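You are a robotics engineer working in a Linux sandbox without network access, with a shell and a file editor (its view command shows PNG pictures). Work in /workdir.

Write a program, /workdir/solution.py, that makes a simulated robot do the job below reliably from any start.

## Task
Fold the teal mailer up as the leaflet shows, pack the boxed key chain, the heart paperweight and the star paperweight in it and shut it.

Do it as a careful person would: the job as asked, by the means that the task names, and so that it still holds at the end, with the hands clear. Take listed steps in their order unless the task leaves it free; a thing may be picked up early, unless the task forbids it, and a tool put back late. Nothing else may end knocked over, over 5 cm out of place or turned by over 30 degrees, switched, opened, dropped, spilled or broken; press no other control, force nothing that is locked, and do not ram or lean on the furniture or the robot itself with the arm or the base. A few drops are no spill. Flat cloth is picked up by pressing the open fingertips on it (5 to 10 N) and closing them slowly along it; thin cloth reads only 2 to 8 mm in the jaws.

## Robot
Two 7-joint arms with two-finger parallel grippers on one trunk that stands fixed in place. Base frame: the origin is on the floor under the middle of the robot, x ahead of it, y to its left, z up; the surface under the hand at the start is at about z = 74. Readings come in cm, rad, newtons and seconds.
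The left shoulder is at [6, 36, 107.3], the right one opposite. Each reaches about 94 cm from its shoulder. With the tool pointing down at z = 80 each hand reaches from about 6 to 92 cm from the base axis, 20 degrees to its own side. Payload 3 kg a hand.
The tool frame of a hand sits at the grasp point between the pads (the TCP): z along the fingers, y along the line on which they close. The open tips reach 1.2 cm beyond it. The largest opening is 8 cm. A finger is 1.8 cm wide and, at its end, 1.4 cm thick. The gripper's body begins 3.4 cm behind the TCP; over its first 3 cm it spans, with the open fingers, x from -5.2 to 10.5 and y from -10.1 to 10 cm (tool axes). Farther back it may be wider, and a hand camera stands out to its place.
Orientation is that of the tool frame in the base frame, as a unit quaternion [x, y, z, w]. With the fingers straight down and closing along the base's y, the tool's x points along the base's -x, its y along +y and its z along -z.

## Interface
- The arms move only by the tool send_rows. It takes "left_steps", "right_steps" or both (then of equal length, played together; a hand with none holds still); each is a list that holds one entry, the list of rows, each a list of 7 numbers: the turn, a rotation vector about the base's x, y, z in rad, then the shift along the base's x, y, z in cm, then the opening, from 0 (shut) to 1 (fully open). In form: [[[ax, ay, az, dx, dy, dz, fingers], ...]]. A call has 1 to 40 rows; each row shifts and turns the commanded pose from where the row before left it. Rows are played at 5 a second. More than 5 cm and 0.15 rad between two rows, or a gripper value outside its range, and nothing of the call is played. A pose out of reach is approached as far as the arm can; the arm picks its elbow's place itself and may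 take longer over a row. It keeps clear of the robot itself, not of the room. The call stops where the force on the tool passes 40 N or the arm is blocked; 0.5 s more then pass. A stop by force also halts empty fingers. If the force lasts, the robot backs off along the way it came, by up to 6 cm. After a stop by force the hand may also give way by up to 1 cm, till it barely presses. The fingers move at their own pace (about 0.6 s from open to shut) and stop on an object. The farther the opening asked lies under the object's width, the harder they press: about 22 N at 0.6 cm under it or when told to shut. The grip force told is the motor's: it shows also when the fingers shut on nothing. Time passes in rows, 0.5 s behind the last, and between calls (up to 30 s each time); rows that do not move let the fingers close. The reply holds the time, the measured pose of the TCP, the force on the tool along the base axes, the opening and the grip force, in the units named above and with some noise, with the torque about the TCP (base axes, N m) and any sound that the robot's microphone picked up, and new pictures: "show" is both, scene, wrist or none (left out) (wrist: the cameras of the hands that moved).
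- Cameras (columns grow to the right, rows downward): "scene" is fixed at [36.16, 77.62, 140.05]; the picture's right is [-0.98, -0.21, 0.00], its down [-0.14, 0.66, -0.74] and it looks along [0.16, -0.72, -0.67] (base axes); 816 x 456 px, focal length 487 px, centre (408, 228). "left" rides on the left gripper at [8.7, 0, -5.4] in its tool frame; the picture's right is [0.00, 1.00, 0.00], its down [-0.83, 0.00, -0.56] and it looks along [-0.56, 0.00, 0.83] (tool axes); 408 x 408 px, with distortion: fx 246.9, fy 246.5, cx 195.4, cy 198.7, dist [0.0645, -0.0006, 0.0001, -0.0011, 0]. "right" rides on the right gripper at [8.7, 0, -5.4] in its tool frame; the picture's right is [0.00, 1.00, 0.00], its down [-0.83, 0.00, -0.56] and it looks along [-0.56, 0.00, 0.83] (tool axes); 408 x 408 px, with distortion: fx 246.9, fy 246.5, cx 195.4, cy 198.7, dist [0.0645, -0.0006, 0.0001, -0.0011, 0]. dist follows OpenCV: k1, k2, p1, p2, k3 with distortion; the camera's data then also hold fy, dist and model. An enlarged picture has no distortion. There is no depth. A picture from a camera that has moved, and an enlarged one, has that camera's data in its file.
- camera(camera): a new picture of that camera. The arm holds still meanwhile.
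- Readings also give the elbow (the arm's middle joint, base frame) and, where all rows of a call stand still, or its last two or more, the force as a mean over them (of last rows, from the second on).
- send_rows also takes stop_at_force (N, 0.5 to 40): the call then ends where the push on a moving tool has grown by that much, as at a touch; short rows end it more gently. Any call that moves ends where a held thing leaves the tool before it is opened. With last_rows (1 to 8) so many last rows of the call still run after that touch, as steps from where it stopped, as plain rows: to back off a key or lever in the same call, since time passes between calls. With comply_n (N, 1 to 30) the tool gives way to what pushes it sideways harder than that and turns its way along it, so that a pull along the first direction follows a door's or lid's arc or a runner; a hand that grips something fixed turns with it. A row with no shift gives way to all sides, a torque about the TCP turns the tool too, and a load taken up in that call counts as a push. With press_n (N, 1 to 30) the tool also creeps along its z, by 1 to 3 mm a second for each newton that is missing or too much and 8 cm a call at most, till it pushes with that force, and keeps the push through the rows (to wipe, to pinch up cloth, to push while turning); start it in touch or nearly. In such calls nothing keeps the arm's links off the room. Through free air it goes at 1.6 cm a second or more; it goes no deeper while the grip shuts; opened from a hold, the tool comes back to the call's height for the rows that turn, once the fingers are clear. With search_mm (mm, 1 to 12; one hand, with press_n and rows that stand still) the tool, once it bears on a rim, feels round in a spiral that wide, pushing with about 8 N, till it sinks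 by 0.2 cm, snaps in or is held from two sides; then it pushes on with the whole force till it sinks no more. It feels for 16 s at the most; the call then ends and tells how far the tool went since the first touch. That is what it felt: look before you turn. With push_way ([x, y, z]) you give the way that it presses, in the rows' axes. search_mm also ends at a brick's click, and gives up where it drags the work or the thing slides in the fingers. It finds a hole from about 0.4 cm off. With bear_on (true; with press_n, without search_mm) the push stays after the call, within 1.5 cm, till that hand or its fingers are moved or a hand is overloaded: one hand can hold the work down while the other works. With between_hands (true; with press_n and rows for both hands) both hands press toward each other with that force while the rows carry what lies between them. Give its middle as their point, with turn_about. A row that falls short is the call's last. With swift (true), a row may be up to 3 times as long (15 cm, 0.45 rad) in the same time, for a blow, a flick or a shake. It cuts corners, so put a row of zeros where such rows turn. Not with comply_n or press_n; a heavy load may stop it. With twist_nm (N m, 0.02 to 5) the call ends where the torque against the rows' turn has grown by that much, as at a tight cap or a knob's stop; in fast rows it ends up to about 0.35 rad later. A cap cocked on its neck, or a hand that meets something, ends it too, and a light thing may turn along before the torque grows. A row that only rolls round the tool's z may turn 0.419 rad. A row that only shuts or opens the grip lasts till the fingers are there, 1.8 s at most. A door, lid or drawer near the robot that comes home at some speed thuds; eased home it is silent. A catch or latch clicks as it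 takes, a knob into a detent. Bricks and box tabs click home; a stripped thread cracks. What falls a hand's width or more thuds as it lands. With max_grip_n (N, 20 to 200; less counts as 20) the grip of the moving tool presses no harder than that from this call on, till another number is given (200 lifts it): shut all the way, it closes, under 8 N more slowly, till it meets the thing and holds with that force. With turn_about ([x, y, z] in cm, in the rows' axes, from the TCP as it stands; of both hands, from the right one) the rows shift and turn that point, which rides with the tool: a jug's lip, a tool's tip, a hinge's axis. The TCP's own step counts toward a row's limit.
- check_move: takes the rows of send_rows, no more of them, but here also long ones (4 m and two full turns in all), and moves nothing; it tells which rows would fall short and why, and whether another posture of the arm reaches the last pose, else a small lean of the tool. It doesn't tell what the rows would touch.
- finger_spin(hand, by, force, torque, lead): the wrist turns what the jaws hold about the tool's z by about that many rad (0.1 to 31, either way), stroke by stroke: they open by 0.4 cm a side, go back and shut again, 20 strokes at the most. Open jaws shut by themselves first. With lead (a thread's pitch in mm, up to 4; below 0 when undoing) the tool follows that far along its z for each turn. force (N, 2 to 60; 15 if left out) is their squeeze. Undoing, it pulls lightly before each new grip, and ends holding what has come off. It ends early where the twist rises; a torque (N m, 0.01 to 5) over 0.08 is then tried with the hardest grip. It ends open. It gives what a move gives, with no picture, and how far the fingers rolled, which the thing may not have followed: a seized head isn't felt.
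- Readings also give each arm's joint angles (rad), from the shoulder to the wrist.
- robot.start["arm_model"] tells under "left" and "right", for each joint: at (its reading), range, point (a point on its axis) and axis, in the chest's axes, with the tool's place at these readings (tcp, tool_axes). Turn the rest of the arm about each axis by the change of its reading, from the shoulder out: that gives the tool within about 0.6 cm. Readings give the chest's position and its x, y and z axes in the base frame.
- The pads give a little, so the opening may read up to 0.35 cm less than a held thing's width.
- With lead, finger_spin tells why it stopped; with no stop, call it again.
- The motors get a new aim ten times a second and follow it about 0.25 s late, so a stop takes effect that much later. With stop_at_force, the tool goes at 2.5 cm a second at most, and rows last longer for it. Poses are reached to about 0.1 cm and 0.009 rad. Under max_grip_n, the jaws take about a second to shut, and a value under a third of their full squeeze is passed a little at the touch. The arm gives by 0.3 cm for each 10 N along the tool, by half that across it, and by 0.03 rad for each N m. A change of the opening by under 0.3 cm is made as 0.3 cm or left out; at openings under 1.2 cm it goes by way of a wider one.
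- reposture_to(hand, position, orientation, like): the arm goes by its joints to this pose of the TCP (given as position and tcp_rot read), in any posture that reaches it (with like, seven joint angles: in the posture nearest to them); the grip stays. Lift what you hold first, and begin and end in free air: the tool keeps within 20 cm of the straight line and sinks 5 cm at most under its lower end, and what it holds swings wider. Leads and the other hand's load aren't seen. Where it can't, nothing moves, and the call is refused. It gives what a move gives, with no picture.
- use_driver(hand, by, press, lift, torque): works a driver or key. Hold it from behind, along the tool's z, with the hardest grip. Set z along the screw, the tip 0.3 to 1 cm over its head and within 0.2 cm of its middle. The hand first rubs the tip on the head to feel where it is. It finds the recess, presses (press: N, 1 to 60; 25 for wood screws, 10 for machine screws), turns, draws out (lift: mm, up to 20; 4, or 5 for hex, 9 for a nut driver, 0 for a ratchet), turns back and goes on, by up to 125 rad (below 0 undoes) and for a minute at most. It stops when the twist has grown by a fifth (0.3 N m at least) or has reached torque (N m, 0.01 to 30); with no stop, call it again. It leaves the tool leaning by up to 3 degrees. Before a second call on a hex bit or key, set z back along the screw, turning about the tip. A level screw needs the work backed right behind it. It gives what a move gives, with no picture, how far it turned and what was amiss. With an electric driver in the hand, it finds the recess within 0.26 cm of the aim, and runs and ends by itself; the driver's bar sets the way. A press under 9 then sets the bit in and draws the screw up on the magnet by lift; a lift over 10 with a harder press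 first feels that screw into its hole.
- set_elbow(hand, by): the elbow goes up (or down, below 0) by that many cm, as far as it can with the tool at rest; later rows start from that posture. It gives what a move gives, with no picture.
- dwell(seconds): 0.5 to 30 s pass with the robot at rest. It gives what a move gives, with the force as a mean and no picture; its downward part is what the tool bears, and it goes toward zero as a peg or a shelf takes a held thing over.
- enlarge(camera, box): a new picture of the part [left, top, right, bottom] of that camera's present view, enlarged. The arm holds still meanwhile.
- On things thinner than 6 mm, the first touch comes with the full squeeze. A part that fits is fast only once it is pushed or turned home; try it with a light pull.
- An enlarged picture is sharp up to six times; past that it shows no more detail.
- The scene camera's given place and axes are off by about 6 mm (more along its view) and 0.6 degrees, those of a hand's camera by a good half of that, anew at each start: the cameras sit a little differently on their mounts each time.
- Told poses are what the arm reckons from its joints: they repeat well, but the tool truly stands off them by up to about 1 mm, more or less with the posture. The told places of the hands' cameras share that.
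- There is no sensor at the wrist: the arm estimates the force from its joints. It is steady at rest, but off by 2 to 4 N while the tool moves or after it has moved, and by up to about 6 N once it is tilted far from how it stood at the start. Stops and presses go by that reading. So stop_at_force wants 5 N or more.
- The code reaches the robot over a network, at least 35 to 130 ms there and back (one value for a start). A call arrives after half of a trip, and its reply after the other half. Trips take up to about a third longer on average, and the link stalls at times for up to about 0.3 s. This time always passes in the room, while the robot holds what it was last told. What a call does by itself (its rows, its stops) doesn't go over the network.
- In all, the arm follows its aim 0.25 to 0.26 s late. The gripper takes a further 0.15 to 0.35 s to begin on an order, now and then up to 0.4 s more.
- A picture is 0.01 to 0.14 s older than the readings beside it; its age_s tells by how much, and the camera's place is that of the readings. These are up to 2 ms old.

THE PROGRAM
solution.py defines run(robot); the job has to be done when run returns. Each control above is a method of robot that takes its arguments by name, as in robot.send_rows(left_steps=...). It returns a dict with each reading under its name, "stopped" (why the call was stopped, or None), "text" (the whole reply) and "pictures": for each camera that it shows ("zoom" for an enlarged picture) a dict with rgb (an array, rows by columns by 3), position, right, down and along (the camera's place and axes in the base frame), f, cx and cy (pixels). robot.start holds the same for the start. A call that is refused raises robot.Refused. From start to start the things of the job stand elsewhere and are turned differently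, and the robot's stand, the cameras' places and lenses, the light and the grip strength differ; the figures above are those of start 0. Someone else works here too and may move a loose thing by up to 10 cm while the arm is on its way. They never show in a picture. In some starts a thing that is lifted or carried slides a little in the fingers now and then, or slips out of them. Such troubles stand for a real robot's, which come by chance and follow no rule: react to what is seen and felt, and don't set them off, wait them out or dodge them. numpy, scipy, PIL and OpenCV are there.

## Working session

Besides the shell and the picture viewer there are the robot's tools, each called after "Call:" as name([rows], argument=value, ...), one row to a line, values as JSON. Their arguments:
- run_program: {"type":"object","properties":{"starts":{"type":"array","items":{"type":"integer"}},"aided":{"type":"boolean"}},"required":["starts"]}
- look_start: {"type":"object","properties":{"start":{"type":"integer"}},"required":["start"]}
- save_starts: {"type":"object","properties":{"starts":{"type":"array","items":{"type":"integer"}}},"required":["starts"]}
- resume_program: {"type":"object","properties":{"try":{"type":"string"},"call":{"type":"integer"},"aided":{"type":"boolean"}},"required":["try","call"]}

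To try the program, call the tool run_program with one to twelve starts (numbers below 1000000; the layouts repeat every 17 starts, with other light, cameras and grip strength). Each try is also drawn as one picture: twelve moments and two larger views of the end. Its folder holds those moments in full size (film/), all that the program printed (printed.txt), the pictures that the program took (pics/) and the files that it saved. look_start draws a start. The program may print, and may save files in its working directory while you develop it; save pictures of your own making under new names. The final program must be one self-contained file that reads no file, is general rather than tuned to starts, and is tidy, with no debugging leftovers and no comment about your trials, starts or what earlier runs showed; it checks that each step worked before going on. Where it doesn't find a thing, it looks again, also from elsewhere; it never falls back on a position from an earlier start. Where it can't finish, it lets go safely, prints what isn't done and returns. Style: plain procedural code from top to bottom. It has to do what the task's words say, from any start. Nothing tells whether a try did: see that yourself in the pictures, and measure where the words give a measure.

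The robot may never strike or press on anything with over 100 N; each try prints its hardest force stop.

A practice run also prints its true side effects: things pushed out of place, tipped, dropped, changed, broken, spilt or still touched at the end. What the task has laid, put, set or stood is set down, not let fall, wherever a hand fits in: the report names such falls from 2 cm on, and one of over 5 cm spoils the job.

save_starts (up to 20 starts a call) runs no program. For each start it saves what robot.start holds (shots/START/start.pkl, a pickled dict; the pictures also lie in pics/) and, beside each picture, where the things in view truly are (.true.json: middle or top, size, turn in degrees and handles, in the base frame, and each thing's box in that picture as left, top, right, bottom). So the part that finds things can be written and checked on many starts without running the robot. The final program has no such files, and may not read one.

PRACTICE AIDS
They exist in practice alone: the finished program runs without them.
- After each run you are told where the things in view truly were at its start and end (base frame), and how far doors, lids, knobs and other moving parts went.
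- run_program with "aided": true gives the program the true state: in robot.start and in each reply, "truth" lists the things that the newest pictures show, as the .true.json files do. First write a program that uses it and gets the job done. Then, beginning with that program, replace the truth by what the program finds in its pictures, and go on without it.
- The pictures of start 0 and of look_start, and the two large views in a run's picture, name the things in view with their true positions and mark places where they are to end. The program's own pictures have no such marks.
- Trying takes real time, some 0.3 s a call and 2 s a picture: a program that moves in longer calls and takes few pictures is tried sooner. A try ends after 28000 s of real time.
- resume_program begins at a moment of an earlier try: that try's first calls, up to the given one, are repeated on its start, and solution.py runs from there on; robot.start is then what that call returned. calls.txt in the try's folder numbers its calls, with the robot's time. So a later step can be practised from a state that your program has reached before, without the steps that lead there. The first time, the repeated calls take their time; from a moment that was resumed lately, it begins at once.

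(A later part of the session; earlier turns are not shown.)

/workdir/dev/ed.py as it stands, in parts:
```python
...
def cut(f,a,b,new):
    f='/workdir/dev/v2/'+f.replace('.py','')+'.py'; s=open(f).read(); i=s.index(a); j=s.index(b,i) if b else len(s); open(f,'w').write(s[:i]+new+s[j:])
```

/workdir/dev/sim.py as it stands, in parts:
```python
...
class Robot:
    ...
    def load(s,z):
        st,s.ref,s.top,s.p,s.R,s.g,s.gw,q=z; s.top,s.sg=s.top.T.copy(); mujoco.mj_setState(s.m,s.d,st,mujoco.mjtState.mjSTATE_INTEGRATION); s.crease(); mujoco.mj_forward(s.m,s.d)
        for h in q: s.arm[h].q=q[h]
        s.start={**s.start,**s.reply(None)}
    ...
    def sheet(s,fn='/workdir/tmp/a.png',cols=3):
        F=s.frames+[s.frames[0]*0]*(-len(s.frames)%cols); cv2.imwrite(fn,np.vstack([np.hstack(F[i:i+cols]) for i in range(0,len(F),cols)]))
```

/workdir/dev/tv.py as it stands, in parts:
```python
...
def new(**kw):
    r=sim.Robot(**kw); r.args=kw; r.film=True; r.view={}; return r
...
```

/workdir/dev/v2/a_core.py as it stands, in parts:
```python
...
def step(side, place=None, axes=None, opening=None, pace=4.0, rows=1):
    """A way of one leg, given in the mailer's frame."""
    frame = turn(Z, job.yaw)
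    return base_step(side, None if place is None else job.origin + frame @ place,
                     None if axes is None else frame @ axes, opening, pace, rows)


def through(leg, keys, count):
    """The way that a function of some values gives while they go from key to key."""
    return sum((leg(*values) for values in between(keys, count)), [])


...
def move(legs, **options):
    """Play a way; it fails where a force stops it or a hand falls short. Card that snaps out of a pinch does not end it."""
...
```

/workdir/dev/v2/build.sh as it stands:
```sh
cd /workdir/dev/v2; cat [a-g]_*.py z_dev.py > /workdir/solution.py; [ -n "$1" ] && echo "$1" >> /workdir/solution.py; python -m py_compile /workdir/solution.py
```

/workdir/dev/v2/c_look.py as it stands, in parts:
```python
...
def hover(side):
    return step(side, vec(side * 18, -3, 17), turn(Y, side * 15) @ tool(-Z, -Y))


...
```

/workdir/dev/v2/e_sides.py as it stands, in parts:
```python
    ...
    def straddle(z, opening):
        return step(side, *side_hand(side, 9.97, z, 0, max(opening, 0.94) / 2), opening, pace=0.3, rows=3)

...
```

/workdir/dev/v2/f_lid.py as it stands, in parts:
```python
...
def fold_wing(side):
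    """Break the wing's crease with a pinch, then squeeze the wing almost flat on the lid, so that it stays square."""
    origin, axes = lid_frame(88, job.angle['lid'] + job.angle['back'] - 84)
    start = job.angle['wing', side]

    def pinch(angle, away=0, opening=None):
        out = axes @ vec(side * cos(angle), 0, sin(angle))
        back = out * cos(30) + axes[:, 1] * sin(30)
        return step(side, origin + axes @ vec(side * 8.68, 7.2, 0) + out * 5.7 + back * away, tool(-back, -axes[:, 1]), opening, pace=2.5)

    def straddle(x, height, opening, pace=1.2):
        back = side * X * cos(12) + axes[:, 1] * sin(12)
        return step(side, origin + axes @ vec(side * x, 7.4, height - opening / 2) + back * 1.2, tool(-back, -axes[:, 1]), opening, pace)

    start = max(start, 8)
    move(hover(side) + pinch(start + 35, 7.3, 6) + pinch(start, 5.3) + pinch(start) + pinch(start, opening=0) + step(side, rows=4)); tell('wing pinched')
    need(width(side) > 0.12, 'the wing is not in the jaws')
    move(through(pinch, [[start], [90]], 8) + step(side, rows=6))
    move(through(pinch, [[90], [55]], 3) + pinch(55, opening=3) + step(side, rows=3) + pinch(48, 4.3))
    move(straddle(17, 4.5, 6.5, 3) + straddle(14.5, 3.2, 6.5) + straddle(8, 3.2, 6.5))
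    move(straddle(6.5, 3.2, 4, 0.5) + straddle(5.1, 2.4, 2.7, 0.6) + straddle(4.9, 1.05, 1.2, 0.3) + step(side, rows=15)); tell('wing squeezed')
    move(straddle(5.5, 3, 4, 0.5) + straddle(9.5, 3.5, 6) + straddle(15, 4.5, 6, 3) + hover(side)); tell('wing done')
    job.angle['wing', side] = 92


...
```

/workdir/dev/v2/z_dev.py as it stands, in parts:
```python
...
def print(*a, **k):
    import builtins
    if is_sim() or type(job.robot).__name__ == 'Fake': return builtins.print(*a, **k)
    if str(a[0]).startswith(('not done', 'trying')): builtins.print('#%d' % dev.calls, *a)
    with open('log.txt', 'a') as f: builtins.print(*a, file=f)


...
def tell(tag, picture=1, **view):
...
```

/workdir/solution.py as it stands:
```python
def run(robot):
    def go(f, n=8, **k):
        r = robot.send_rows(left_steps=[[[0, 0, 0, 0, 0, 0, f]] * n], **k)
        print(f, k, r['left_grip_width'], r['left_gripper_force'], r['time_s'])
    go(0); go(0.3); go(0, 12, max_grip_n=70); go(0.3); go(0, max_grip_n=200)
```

```bash
cd /workdir/dev; cat v2/b_see.py; cat tv.py tb.py rs.sh sh.sh lg.sh ed.py
```

```text
# ---------------------------------------------------------------- seeing the mailer

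def outline(corners, side=1, end=1):
    """Points about 0.8 cm apart round a polygon, mirrored to the given side and end."""
    corners = np.array(corners + corners[:1], float) * (side, end)
    points = [a + (b - a) * part for a, b in zip(corners, corners[1:])
              for part in np.linspace(0, 1, 1 + int(np.linalg.norm(b - a) / 0.8), endpoint=False)]
    return np.column_stack([points, np.zeros(len(points))])


def symmetric(half):
    return half + [(-x, y) for x, y in half[::-1]]


def net():
    """The panels of the blank as it lies flat: parent, a point on the crease, the crease's axis and the outline."""
    ear = [(9.5, 13.35), (12.9, 13), (15.25, 11.65), (15.25, 6.9), (14.8, 6.4), (9.5, 6.4)]
    wing = [(8.68, 13.75), (9.5, 13.8), (11, 14.5), (12.2, 15.3), (13.5, 16.7), (15.05, 18.8), (15.05, 22.45), (8.68, 24.7)]
    notch = [(9.6, -6.15), (9.6, -13.5), (1.1, -13.5), (0.7, -12.7), (0.1, -12.4)]
    panels = {'base': (None, 0 * X, X, outline(symmetric([(9.82, -6.15), (9.82, 6.15)]))),
              'front': ('base', -6.15 * Y, -X, outline(symmetric(notch))),
              'back': ('base', 6.15 * Y, X, outline(symmetric([(9.6, 6.15), (9.6, 13.44)]))),
              'lid': ('back', 13.44 * Y, X, outline(symmetric([(8.68, 13.44), (8.68, 25.4)]))),
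              'tuck': ('lid', 25.4 * Y, X, outline(symmetric([(8.2, 25.4), (8.2, 30.05), (7.6, 31.45), (6.2, 32.05)])))}
    for side in HAND:
        for name, parent, crease, corners, end in (
                ('front ear', 'front', 9.5, ear, FRONT), ('back ear', 'back', 9.5, ear, BACK), ('wing', 'lid', 8.68, wing, 1),
                ('outer', 'base', 9.82, [(9.82, -6.28), (17.15, -6.28), (17.15, 6.28), (9.82, 6.28)], 1),
                ('top', ('outer', side), 17.15, [(17.15, -5.95), (17.8, -5.95), (17.8, 5.95), (17.15, 5.95)], 1),
                ('inner', ('top', side), 17.8, [(17.8, -5.85), (24.9, -5.55), (24.9, 5.55), (17.8, 5.85)], 1)):
            panels[name, side] = (parent, side * crease * X, -side * Y, outline(corners, side, end))
    return panels


PANELS = net()


def faces(origin, yaw, angle, eye):
    """For each panel, the outline of the face that is turned to the eye, in the base frame."""
    frames, outlines = {None: (turn(Z, yaw), origin + HALF * Z)}, []
    for name, (parent, crease, axis, points) in PANELS.items():
        axes, shift = frames[parent]
        folded = axes @ turn(axis, angle[name])
        frames[name] = folded, shift + (axes - folded) @ crease
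        points = points @ folded.T + frames[name][1]
        outlines.append(points + folded[:, 2] * HALF * np.sign((eye - points[0]) @ folded[:, 2]))
    return outlines


def pixels(view, points, error=None):
    """Where points of the base frame lie in a picture; error is the turn and shift of the camera on its mount."""
    error = job.camera_error[view.side] if error is None else error
    x, y, z = ((points - view.eye) @ view.axes @ cv2.Rodrigues(error[:3] / 50)[0] + error[3:]).T
    x, y = np.clip(x / np.maximum(z, 1), -2.5, 2.5), np.clip(y / np.maximum(z, 1), -2.5, 2.5)
    k1, k2, p1, p2, k3 = view.distortion
    r = x * x + y * y
    scale = 1 + r * (k1 + r * (k2 + r * k3))
    x, y = x * scale + 2 * p1 * x * y + p2 * (r + 2 * x * x), y * scale + p1 * (r + 2 * y * y) + 2 * p2 * x * y
    return np.column_stack([x, y]) * view.focal + view.centre


def painted(shape, polygons):
    mask = np.zeros(shape, np.uint8)
    for polygon in polygons:
        cv2.fillPoly(mask, [np.round(polygon * 16).astype(np.int32)], 1, shift=4)
    return mask


def sample(image, points, outside=0):
    return map_coordinates(image, points.T[::-1], order=1, cval=outside)


def hands_in(view):
    """The part of a picture that the hands may cover."""
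    polygons = []
    for side in HAND:
        place, axes = measured(side)
        pad = width(side) / 2
        blocks = [((-1.2, 1.2), (way * (pad - 0.3), way * (pad + thick)), length)
                  for way in (-1, 1) for thick, length in ((1.7, (-1, 1.5)), (3, (-3.4, -1)))]
        if side != view.side:
            blocks += [((-3.5, 3.5), (-10.5, 10.5), (-10, -3.2)), ((-5.5, 10.8), (-2.6, 2.6), (-10, -4.2)),
                       ((-5, 5), (-5, 5), (-28, -10))]
        for block in blocks:
            corners = place + np.stack(np.meshgrid(*block), -1).reshape(-1, 3) @ axes.T
            if ((corners - view.eye) @ view.axes[:, 2]).max() > 1:
                polygons.append(cv2.convexHull(pixels(view, corners).astype(np.float32))[:, 0])
    return painted(view.teal.shape, polygons) > 0


def take_picture(side):
    picture = note(job.robot.camera(camera=HAND[side]))['pictures'][HAND[side]]
    view = SimpleNamespace(side=side, eye=vec(*picture['position']), distortion=picture['dist'],
                           axes=np.column_stack([picture[name] for name in ('right', 'down', 'along')]),
                           focal=vec(picture['f'], picture['fy']), centre=vec(picture['cx'], picture['cy']))
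    view.rgb = cv2.GaussianBlur(picture['rgb'].astype(np.float32), (0, 0), 0.7)
    red, green, blue = np.moveaxis(view.rgb, -1, 0)
    teal = ((green - red > 0.2 * (green + red) + 2) & (green > 0.7 * blue)).astype(np.uint8)
    view.teal = cv2.morphologyEx(teal, cv2.MORPH_CLOSE, np.ones((3, 3)))
    inside, outside = (cv2.distanceTransform(mask, cv2.DIST_L2, cv2.DIST_MASK_PRECISE) for mask in (view.teal, 1 - view.teal))
    view.off_edge = np.where(view.teal, 0.5 - inside, outside - 0.5)
    view.seen = (~hands_in(view) | (view.off_edge < -3)).astype(np.float32)
    view.vote = view.seen * (2.0 * view.teal - 1)
    keep_view(view, picture)  # dev
    return view


def from_above(view, image, height, cell):
    """A picture redrawn as a map of the level at that height; a cell's column and row give its x and y."""
    x, y = np.meshgrid(np.arange(0, 100, cell), np.arange(-70, 70, cell))
    where = pixels(view, np.column_stack([x.ravel(), y.ravel(), np.full(x.size, TABLE + height)]))
    return cv2.remap(image, where.reshape(*x.shape, 2).astype(np.float32), None, cv2.INTER_LINEAR)


def search_mailer(view, radius):
    """Try the mailer, folded as far as it is, at every turn and every place within the radius; tells how well the best one fits."""
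    votes = from_above(view, view.vote, 0, 1)
    near = cv2.circle(np.zeros(votes.shape), (int(job.origin[0]), int(job.origin[1]) + 70), radius, 1, -1)
    for _ in range(2):
        best, origin = -np.inf, job.origin
        for yaw in range(-180, 180, 4):
            rays = [face - view.eye for face in faces(origin, yaw, job.angle, view.eye)]
            shape = painted((91, 91), [(view.eye - origin + ray * (TABLE - view.eye[2]) / ray[:, 2:])[:, :2] + 45 for ray in rays])
            match = near * cv2.filter2D(votes, -1, shape / np.float32(shape.sum()), borderType=cv2.BORDER_CONSTANT)
            if match.max() > best:
                best, (row, column) = match.max(), np.unravel_index(match.argmax(), match.shape)
                job.origin, job.yaw = vec(column, row - 70, TABLE), yaw
    return best


def rim_points(view, outlines):
    """Tells for each point of the outlines whether it is in sight and on the mailer's silhouette."""
    polygons = [pixels(view, points) for points in outlines]
    mask, on_rim = painted(view.teal.shape, polygons).astype(np.float32), []
    for polygon in polygons:
        along = np.roll(polygon, -1, 0) - np.roll(polygon, 1, 0)
        across = 3 * along[:, ::-1] * (1, -1) / (np.linalg.norm(along, axis=1, keepdims=True) + 1e-6)
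        free = np.minimum(sample(mask, polygon + across, 1), sample(mask, polygon - across, 1)) == 0
        on_rim.append(free & (sample(view.seen, polygon + across) + sample(view.seen, polygon - across) > 1.9))
    return np.concatenate(on_rim)


def fit_mailer(views, creases=(), calibrate=False):
    """Fit the mailer's place, its turn and the given creases to the teal silhouettes; tells how much of the rim then fits."""
    expected = vec(*job.origin[:2], job.yaw, *(job.angle[name] for name in creases), *job.camera_error[LEFT], *job.camera_error[RIGHT])
    count = len(expected) if calibrate else 3 + len(creases)
    spread = vec(3, 3, 8, *[15] * len(creases), *[1.5] * 12)[:count]

    def adopt(values):
        values = np.concatenate([values, expected[count:]])
        job.origin, job.yaw = vec(*values[:2], TABLE), values[2]
        job.angle.update(zip(creases, values[3:]))
        job.camera_error = {LEFT: values[-12:-6], RIGHT: values[-6:]}

    def outlines(view):
        return faces(job.origin, job.yaw, job.angle, view.eye)

    def misses(values):
        adopt(values)
        gaps = [sample(view.off_edge, pixels(view, np.vstack(outlines(view))[rim]), 9) for view, rim in zip(views, rims)]
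        gaps = np.concatenate(gaps)
        return np.concatenate([np.sign(gaps) * scale * np.sqrt(np.log1p((gaps / scale) ** 2)), (values - expected[:count]) / spread])

    values = expected[:count]
    for scale in (8, 4, 2, 1):
        rims = [rim_points(view, outlines(view)) for view in views]
        values = least_squares(misses, values, x_scale=spread, max_nfev=12).x
        gaps = misses(values)[:-count]
    return np.mean(np.abs(gaps) < 1.4) if len(gaps) > 40 else 0
"""tv.py START FIRST LAST [view]: run stages of v2 in the replica"""
import sys,pickle,glob; sys.path.insert(0,'/workdir/dev')
import sim,numpy as np
g={}; exec(compile(''.join(open(f).read() for f in sorted(glob.glob('/workdir/dev/v2/[a-z]_*.py'))),'prog','exec'),g); globals().update(g)
ST=[survey,clear_table,raise_walls,fold_sides,fold_flaps,pack_all,shut]
def new(**kw):
    r=sim.Robot(**kw); r.args=kw; r.film=True; r.view={}; return r
def keep(r,name): pickle.dump((r.args,r.save(),{k:v for k,v in vars(job).items() if k!='robot'}),open(f'/workdir/tmp/{name}.pkl','wb'))
def resume(name):
    args,z,d=pickle.load(open(f'/workdir/tmp/{name}.pkl','rb')); r=new(**args); r.load(z); vars(job).update(d,robot=r); return r
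if __name__=='__main__':
    s,a,b=map(int,sys.argv[1:4])
    if a==0: r=new(start=s); begin(r)
    else: r=resume('v%d_%d'%(s,a-1))
    if len(sys.argv)>4: r.view=eval(sys.argv[4])
    try:
        for k in range(a,b+1): r.frames=[]; ST[k](); keep(r,'v%d_%d'%(s,k))
    except Failed as e: print('FAILED',e); tell('failed')
    finally:
        if r.frames: r.sheet(cols=4)
        import cv2; cv2.imwrite('/workdir/tmp/b.png',r.last[...,::-1])
"""tb.py START: fold_back only, from a checkpoint, under several disturbances"""
from tv import *
import os
s=int(sys.argv[1])
if not os.path.exists('/workdir/tmp/fb%d.pkl'%s) or len(sys.argv)>2:
    r=resume('v%d_1'%s); r.film=False; take_wing(); crease_front(); hold_front(RIGHT,87,-3); keep(r,'fb%d'%s)
for grip,dy,dz in eval(os.environ['CASES']):
    args,z,d=pickle.load(open('/workdir/tmp/fb%d.pkl'%s,'rb')); r=new(**dict(args,grip=grip)); r.load(z); vars(job).update(d,robot=r); r.film=False
    job.origin=job.origin+turn(Z,job.yaw)@vec(0,dy,dz); print('--',grip,dy)
    try: fold_back()
    except Failed as e: print('FAILED',e); tell('f')
# rs.sh FIRST LAST starts... : replica runs, two at a time, output in tmp/rN.txt
a=$1; b=$2; shift 2
echo "$@" | tr ' ' '\n' | OMP_NUM_THREADS=1 xargs -P2 -I{} sh -c "timeout 550 python /workdir/dev/tv.py {} $a $b > /workdir/tmp/r{}.txt 2>&1"
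# sh.sh starts: the notable lines of replica runs
for s in "$@"; do echo == $s; grep -E 'FAIL|\[|>|Error|pushed|shut' /workdir/tmp/r$s.txt | sed 's/| L [-0-9,]* w[-0-9.]* R [-0-9,]* w[-0-9.]*/|/; s/[LR].tip>table:[0-9]//; s/R.shank>front wall:[0-4]//' | grep -E 'FAIL|\[|>|Error|pushed|shut' | cut -c1-170; done
# lg.sh RUN FROM-PATTERN starts: the real logs from a tag on
r=$1; p=$2; shift 2
for s in "$@"; do echo == $s; sed -n "/$p/,\$p" /workdir/runs/${r}_start$s/log.txt | grep -v -e 'touched' | sed 's/ |  | / | /; s/w8.0[0-9]//g; s/w7.9[0-9]//g; s/the force on the tool passed its limit//; s/(the .*//' | cut -c1-150; done
def sub(f,*pairs):
    f='/workdir/dev/v2/'+f.replace('.py','')+'.py'; s=open(f).read()
    for a,b in zip(pairs[::2],pairs[1::2]):
        assert a in s,(f,a); s=s.replace(a,b)
    open(f,'w').write(s)
def cut(f,a,b,new):
    f='/workdir/dev/v2/'+f.replace('.py','')+'.py'; s=open(f).read(); i=s.index(a); j=s.index(b,i) if b else len(s); open(f,'w').write(s[:i]+new+s[j:])
```

View /workdir/start0/pics/000_scene.png

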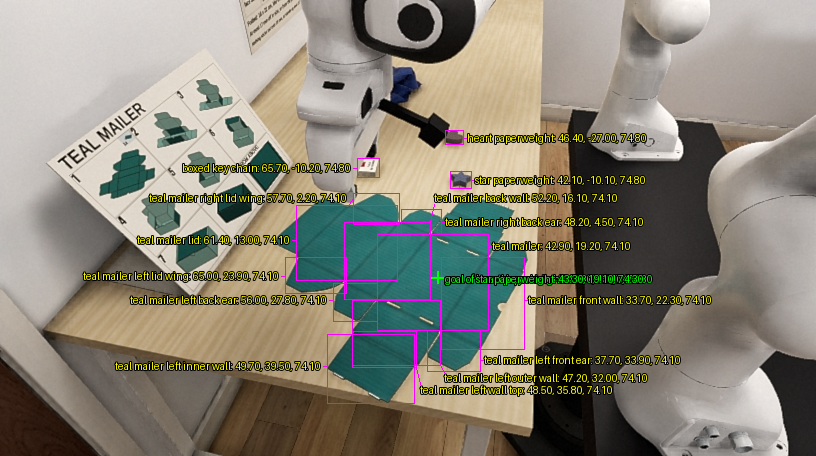

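```bash
cd /workdir/dev; cat > ta.py <<'E'
"""ta.py CHECKPOINT 'code' [grip]: run some code from a checkpoint"""
from tv import *
import os,cv2
args,z,d=pickle.load(open('/workdir/tmp/%s.pkl'%sys.argv[1],'rb'))
if len(sys.argv)>3: args=dict(args,grip=float(sys.argv[3]))
r=new(**args); r.load(z); vars(job).update(d,robot=r); r.frames=[]
r.view=eval(os.environ.get('VIEW','{}'))
try: exec(sys.argv[2])
except Failed as e: print('FAILED',e); tell('f')
finally:
    if r.frames: r.sheet(cols=4)
E
python - <<'E'
from ed import *
cut('f_lid',"    move(straddle(17, 4.5, 6.5, 3)","    job.angle['wing', side] = 92","""    move(straddle(17, 4.5, 7.5, 3) + straddle(14.5, 3.4, 7.5) + straddle(11.5, 3.8, 7.5) + straddle(9.2, 4.8, 7.5)); tell('a')
    move(straddle(7.5, 5.1, 7, 0.6)); tell('b')
    move(straddle(6.6, 4.9, 5.2, 0.3) + step(side, rows=2)); tell('c')
    move(straddle(5.9, 4.2, 4.4, 0.4)); tell('d')
    move(straddle(5.3, 3.4, 3.6, 0.4)); tell('e')
    move(straddle(5, 2.3, 2.5, 0.5) + straddle(4.9, 1.05, 1.2, 0.5) + step(side, rows=15)); tell('wing squeezed')
    move(straddle(5.5, 3, 4, 0.5) + straddle(9.5, 3.5, 6) + straddle(15, 4.5, 6, 3) + hover(side)); tell('wing done')
""")
E
sed -n 1,400p sim.py | grep -n -i -E "grip|def |friction" | head -70; python ta.py v3_3 'fold_wing(RIGHT)'
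```

```text
8:def ext(P,z0=-T,z1=T): return [(x,y,z) for x,y in P for z in (z0,z1)]
9:def rect(x0,x1,y0,y1): return [(x0,y0),(x1,y0),(x1,y1),(x0,y1)]
10:def panels():
26:def box(x0,x1,y0,y1,z0,z1): return ext(rect(x0,x1,y0,y1),z0,z1)
27:def cyl(r,z0,z1,cx=0,cy=0): return ext([(cx+r*np.cos(a),cy+r*np.sin(a)) for a in np.arange(10)*np.pi/5],z0,z1)
34:    def __init__(s,am,chest):
38:    def fk(s,q):
44:    def ik(s,p,R,q,it=12,pull=0.0):
58:    def balls(s,q):
68:    def __init__(s,start=16,pose=None,mu=.55,grip=float(os.environ.get('GRIP',32)),items=True,stiff=float(os.environ.get('STIFF',1)),spots=None):
72:        def geom(name,V,cls,extra=''):
80:        def kids(n):
81:            return ''.join(f'<body name="{a}"><joint name="{a}" pos="{hp[0]/100} {hp[1]/100} 0" axis="{f3(ax)}" range="-172 172" solreflimit="0.004 1" solimplimit="0.99 0.999 0.001" armature="2e-5" damping="0.002" solreffriction="0.004 1" solimpfriction="0.99 0.999 0.001" frictionloss="0.01"/>'+''.join(geom(f'{a}#{i}',ext(q),'card') for i,q in enumerate(Q))+kids(a)+'</body>' for a,b,hp,ax,l,Q in s.P if b==n)
91:                act+=f'<position name="{h} {k}" joint="{h} {k}" kp="4800" kv="60" forcerange="-{grip} {grip}"/>'
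93:        xml=f'''<mujoco><option timestep="0.002" integrator="implicitfast" cone="elliptic" impratio="20" iterations="30"><flag multiccd="enable"/></option><default><geom friction="{mu} .005 .0001" solref="0.005 1" solimp="0.99 0.999 0.0003"/>
95:        <asset>{''.join(s.meshes)}</asset><worldbody><geom name="table#0" type="plane" size="2 2 .1" pos="0 0 .74" contype="1" conaffinity="3" friction=".48 .005 .0001"/>{X}</worldbody><equality>{eq}</equality><actuator>{act}</actuator></mujoco>'''
109:    def crease(s):
118:        m.jnt_stiffness[s.j]=k*57.3; m.qpos_spring[s.qa]=np.radians(r); m.dof_frictionloss[s.da]=s.ks*np.interp(s.top,[5,30],[2,8])
119:    def tick(s):
126:    def watch(s):
143:    def contacts(s,least=.3):
149:    def low(s,k,v): s.notes[k]=min(s.notes.get(k,99),v)
150:    def report(s):
153:    def force(s,h): return (s.d.xpos[s.bid[h]]-s.d.mocap_pos[s.mid[h]])*3000
154:    def truth(s):
159:    def reply(s,stop):
163:            r[h+'_grip_width']=round(float(d.joint(h+' a').qpos[0]+d.joint(h+' b').qpos[0])*100,2); r[h+'_gripper_force']=round(float(abs(d.actuator_force[s.ai[h]].mean())),1); r[h+'_joint angles']=[round(float(x),3) for x in a.q]
165:    def aim(s,h,p,R): s.d.mocap_pos[s.mid[h]]=p/100; s.d.mocap_quat[s.mid[h]]=R.as_quat()[[3,0,1,2]]
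166:    def wait(s,t):
170:    def send_rows(s,left_steps=None,right_steps=None,show=None,stop_at_force=None,max_grip_n=None,**kw):
195:    def dwell(s,seconds): s.wait(seconds); return s.reply(None)
196:    def camera(s,camera):
222:    def check_move(s,left_steps=None,right_steps=None):
233:    def save(s):
236:    def load(s,z):
240:    def draw(s,eye=(-40,-55,50),at=(0,4,6),size=(330,250),f=480,text=''):
258:    def snap(s,text='',**kw): s.frames.append(s.draw(text=text,**kw))
259:    def sheet(s,fn='/workdir/tmp/a.png',cols=3):
#1 392 wing pinched: d -0.0,0.0,0.3 0/1 | F90 B84 lid-53 lfe90 lbe90 lw22 lo90 lt90 li90 rfe90 rbe90 rw8 ro90 rt90 ri90 | L 0,0,2 w0.27 R 0,0,-0 w0.28 
#4 404 a: d -0.1,0.2,0.2 1/0 | rw85 | L -1,1,2 w0.27 R 1,-0,-0 w7.49 
#5 405 b: d -0.2,0.3,0.3 2/1 | rw99 | L -1,1,2 w0.27 R 1,-0,-0 w6.99 
#6 407 c: d -0.2,0.3,0.3 2/1 | rw108 | L -2,1,2 w0.27 R 2,-0,-0 w5.20 
#7 408 d: d -0.3,0.3,0.4 2/1 | rw118 | L -2,1,2 w0.28 R 2,0,-0 w4.41 
#8 409 e: d -0.3,0.4,0.3 2/1 | rw128 | L -3,1,3 w0.28 R 2,0,-0 w3.64 
#9 413 wing squeezed: d -0.3,0.4,0.4 3/1 | B86 lid-55 rw159 | L -3,1,3 w0.28 R 2,0,-0 w1.33 
#10 417 wing done: d -0.1,0.0,0.1 0/0 | B84 lid-57 rw94 | L -0,-0,1 w0.27 R 0,0,0 w6.00 
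```

```bash
cd /workdir/dev; python - <<'E'
from ed import *
cut('f_lid',"    move(straddle(17, 4.5, 7.5, 3)","    move(straddle(5.5, 3, 4, 0.5)","""    move(straddle(17, 4.5, 7.5, 3) + straddle(14.5, 3.4, 7.5) + straddle(11.5, 3.8, 7.5) + straddle(9.2, 4.8, 7.5) + straddle(7.5, 5.1, 7, 0.6))
    move(through(straddle, [(7.5, 5.1, 7), (6.6, 4.9, 5.2), (5.3, 3.4, 3.6), (4.9, 1, 1.15)], 4) + step(side, rows=15)); tell('wing squeezed')
""")
E
time python tv.py 3 4 6 | cut -c1-190
```

```text
#1 392 wing pinched: d -0.0,0.0,0.3 0/1 | F90 B84 lid-53 lfe90 lbe90 lw22 lo90 lt90 li90 rfe90 rbe90 rw8 ro90 rt90 ri90 | L 0,0,2 w0.27 R 0,0,-0 w0.28 
#5 410 wing squeezed: d -0.3,0.4,0.4 3/1 | B86 lid-55 rw160 | L -3,1,3 w0.28 R 2,0,-0 w1.28 
#6 415 wing done: d -0.1,0.0,0.1 1/0 | B84 lid-57 rw94 | L -0,-0,1 w0.27 R 0,0,0 w6.00 
#7 419 holds: d -0.0,0.0,0.2 0/0 | rw92 | L -0,-0,1 w0.27 R 0,0,13 w0.28 
  v0 q0.99 d 0.0,-0.0,0.2 -0/0 lid-60/-57 lw23/22 rw92/90
#11 431 wing pinched: d 0.1,0.1,0.2 -0/1 | lid-54 lw24 rw90 | L -1,0,-0 w0.28 R -0,0,11 w0.27 
#15 449 wing squeezed: d 0.3,0.4,0.3 -2/2 | B86 lid-56 lw162 rw88 | L -2,1,-0 w1.27 R 1,1,8 w0.28 
#16 454 wing done: d 0.2,0.2,0.2 -1/0 | B84 lw95 | L 0,0,0 w6.00 R 0,1,7 w0.27 
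  v0 q1.00 d 0.0,-0.0,0.2 -0/0 lid-60/-57
#20 464 tuck pinched: d -0.0,0.1,0.3 -1/1 | B88 lid-34 tuck11 lw92 | L -1,-0,-0 w0.28 R 0,0,6 w0.27 R.palm>r lid wing:1
#21 469 tuck bent: d -0.0,0.1,0.1 -1/0 | lid-79 tuck121 lw88 | L -1,1,2 w0.28 R 0,0,5 w0.27 
#22 472 tuck free: d -0.0,0.1,0.1 -1/0 | B84 lid-54 tuck67 | L 0,0,0 w3.00 R 0,0,5 w0.27 
  v0 q0.99 d 0.0,-0.0,0.1 -0/0 lid-58/-54 tuck60/66
  v0 box 0.91 e0.0,-0.0 0; sta 0.87 e-0.2,0.2 0; hea 0.87 e-0.2,0.3 -55
  v0 box 0.93 e-0.2,-0.0 0; sta 0.79 e-0.4,0.4 6
#33 490 gripped: d -0.0,0.0,0.1 -0/0 | F88 tuck64 | L 0,0,0 w8.00 R 0,0,-0 w5.19 
  v0 q0.96 d 0.0,-0.0,0.1 0/0 lid-59/-55 tuck57/64
#38 497 in: d 0.0,-0.0,0.1 0/0 |  | L 0,0,0 w8.00 R 0,0,-0 w5.19 
#39 501 packed: d 0.0,-0.0,0.1 0/0 |  | L 0,0,0 w8.00 R 0,0,0 w6.39 
  v0 sta 0.88 e-0.1,-0.2 0; hea 0.87 e-0.1,-0.0 -1
  v0 sta 0.79 e-0.2,-0.3 -3; hea 0.94 e-0.2,0.0 -1
#46 510 gripped: d 0.0,-0.0,0.1 0/0 |  | L 0,0,0 w8.00 R -0,-0,-0 w4.43 
  v0 q0.96 d 0.0,-0.0,0.1 0/0 lid-59/-56 tuck58/64
#51 518 in: d 0.0,-0.0,0.1 0/0 | lid-56 | L 0,0,0 w8.00 R 0,0,-1 w4.43 
#52 521 packed: d 0.0,-0.0,0.1 0/0 |  | L 0,0,0 w8.00 R 0,0,0 w5.63 
  v0 sta 0.85 e-0.1,0.0 3
  v0 sta 0.87 e-0.2,-0.0 -3
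#59 530 gripped: d 0.0,-0.0,0.1 0/0 |  | L 0,0,0 w8.00 R 0,0,0 w4.25 
  v0 q0.97 d 0.0,-0.0,0.1 0/0 lid-60/-56 tuck57/64
#64 537 in: d 0.0,-0.0,0.1 0/0 |  | L 0,0,0 w8.00 R 0,0,-0 w4.25 
#65 540 packed: d 0.0,-0.0,0.1 0/0 |  | L 0,0,0 w8.00 R 0,0,0 w5.45 
  v0 box 0.80 e0.1,0.0 0; hea 0.72 e-0.0,0.0 -6
  v0 q0.96 d 0.0,-0.0,0.1 0/0 lid-60/-56 tuck57/64 rw90/87
  v0 q1.00 d -0.0,-0.0,0.1 0/0 lid-59/-56 tuck57/64 lw92/89
  v0 q1.00 d -0.0,-0.0,0.1 0/0 lid-59/-56 tuck58/64
#73 551 holds: d -0.0,-0.0,0.1 0/0 |  | L 0,0,8 w7.00 R 0,0,0 w8.00 
#75 561 28: d -0.0,-0.0,0.1 0/0 | B90 lid24 | L 0,0,8 w7.00 R 0,0,0 w-0.32 R.shank>lid:1
#77 566 42: d -0.0,-0.0,0.1 0/0 | B84 lid52 tuck106 | L 0,0,8 w7.00 R 0,-1,1 w5.13 R.shank>lid:1
#78 568 66: d -0.0,-0.0,0.1 0/0 | lid72 tuck102 | L 0,0,8 w7.00 R 0,-3,2 w5.16 
#80 576 pressed: d -0.0,-0.0,0.1 0/0 | F85 B90 lid91 tuck88 | L 0,0,8 w7.00 R -1,0,1 w5.10 R.shank>lid:2
#82 585 shut: d -0.0,-0.0,0.1 0/0 |  | L 0,0,0 w7.00 R 0,0,0 w5.10 
  v0 q0.94 d -0.2,0.4,0.1 -1/0 lid90/91 tuck81/88
real	0m43.779s
user	0m44.493s
sys	0m0.320s
```

```bash
cd /workdir/dev; sh v2/build.sh; (for s in 0 2 6 9 15 10; do GRIP=11 OMP_NUM_THREADS=1 nice timeout 900 python tv.py $s 0 6 > ../tmp/r$s.txt 2>&1; done) > /dev/null 2>&1 &
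```

```text
(no output)
```

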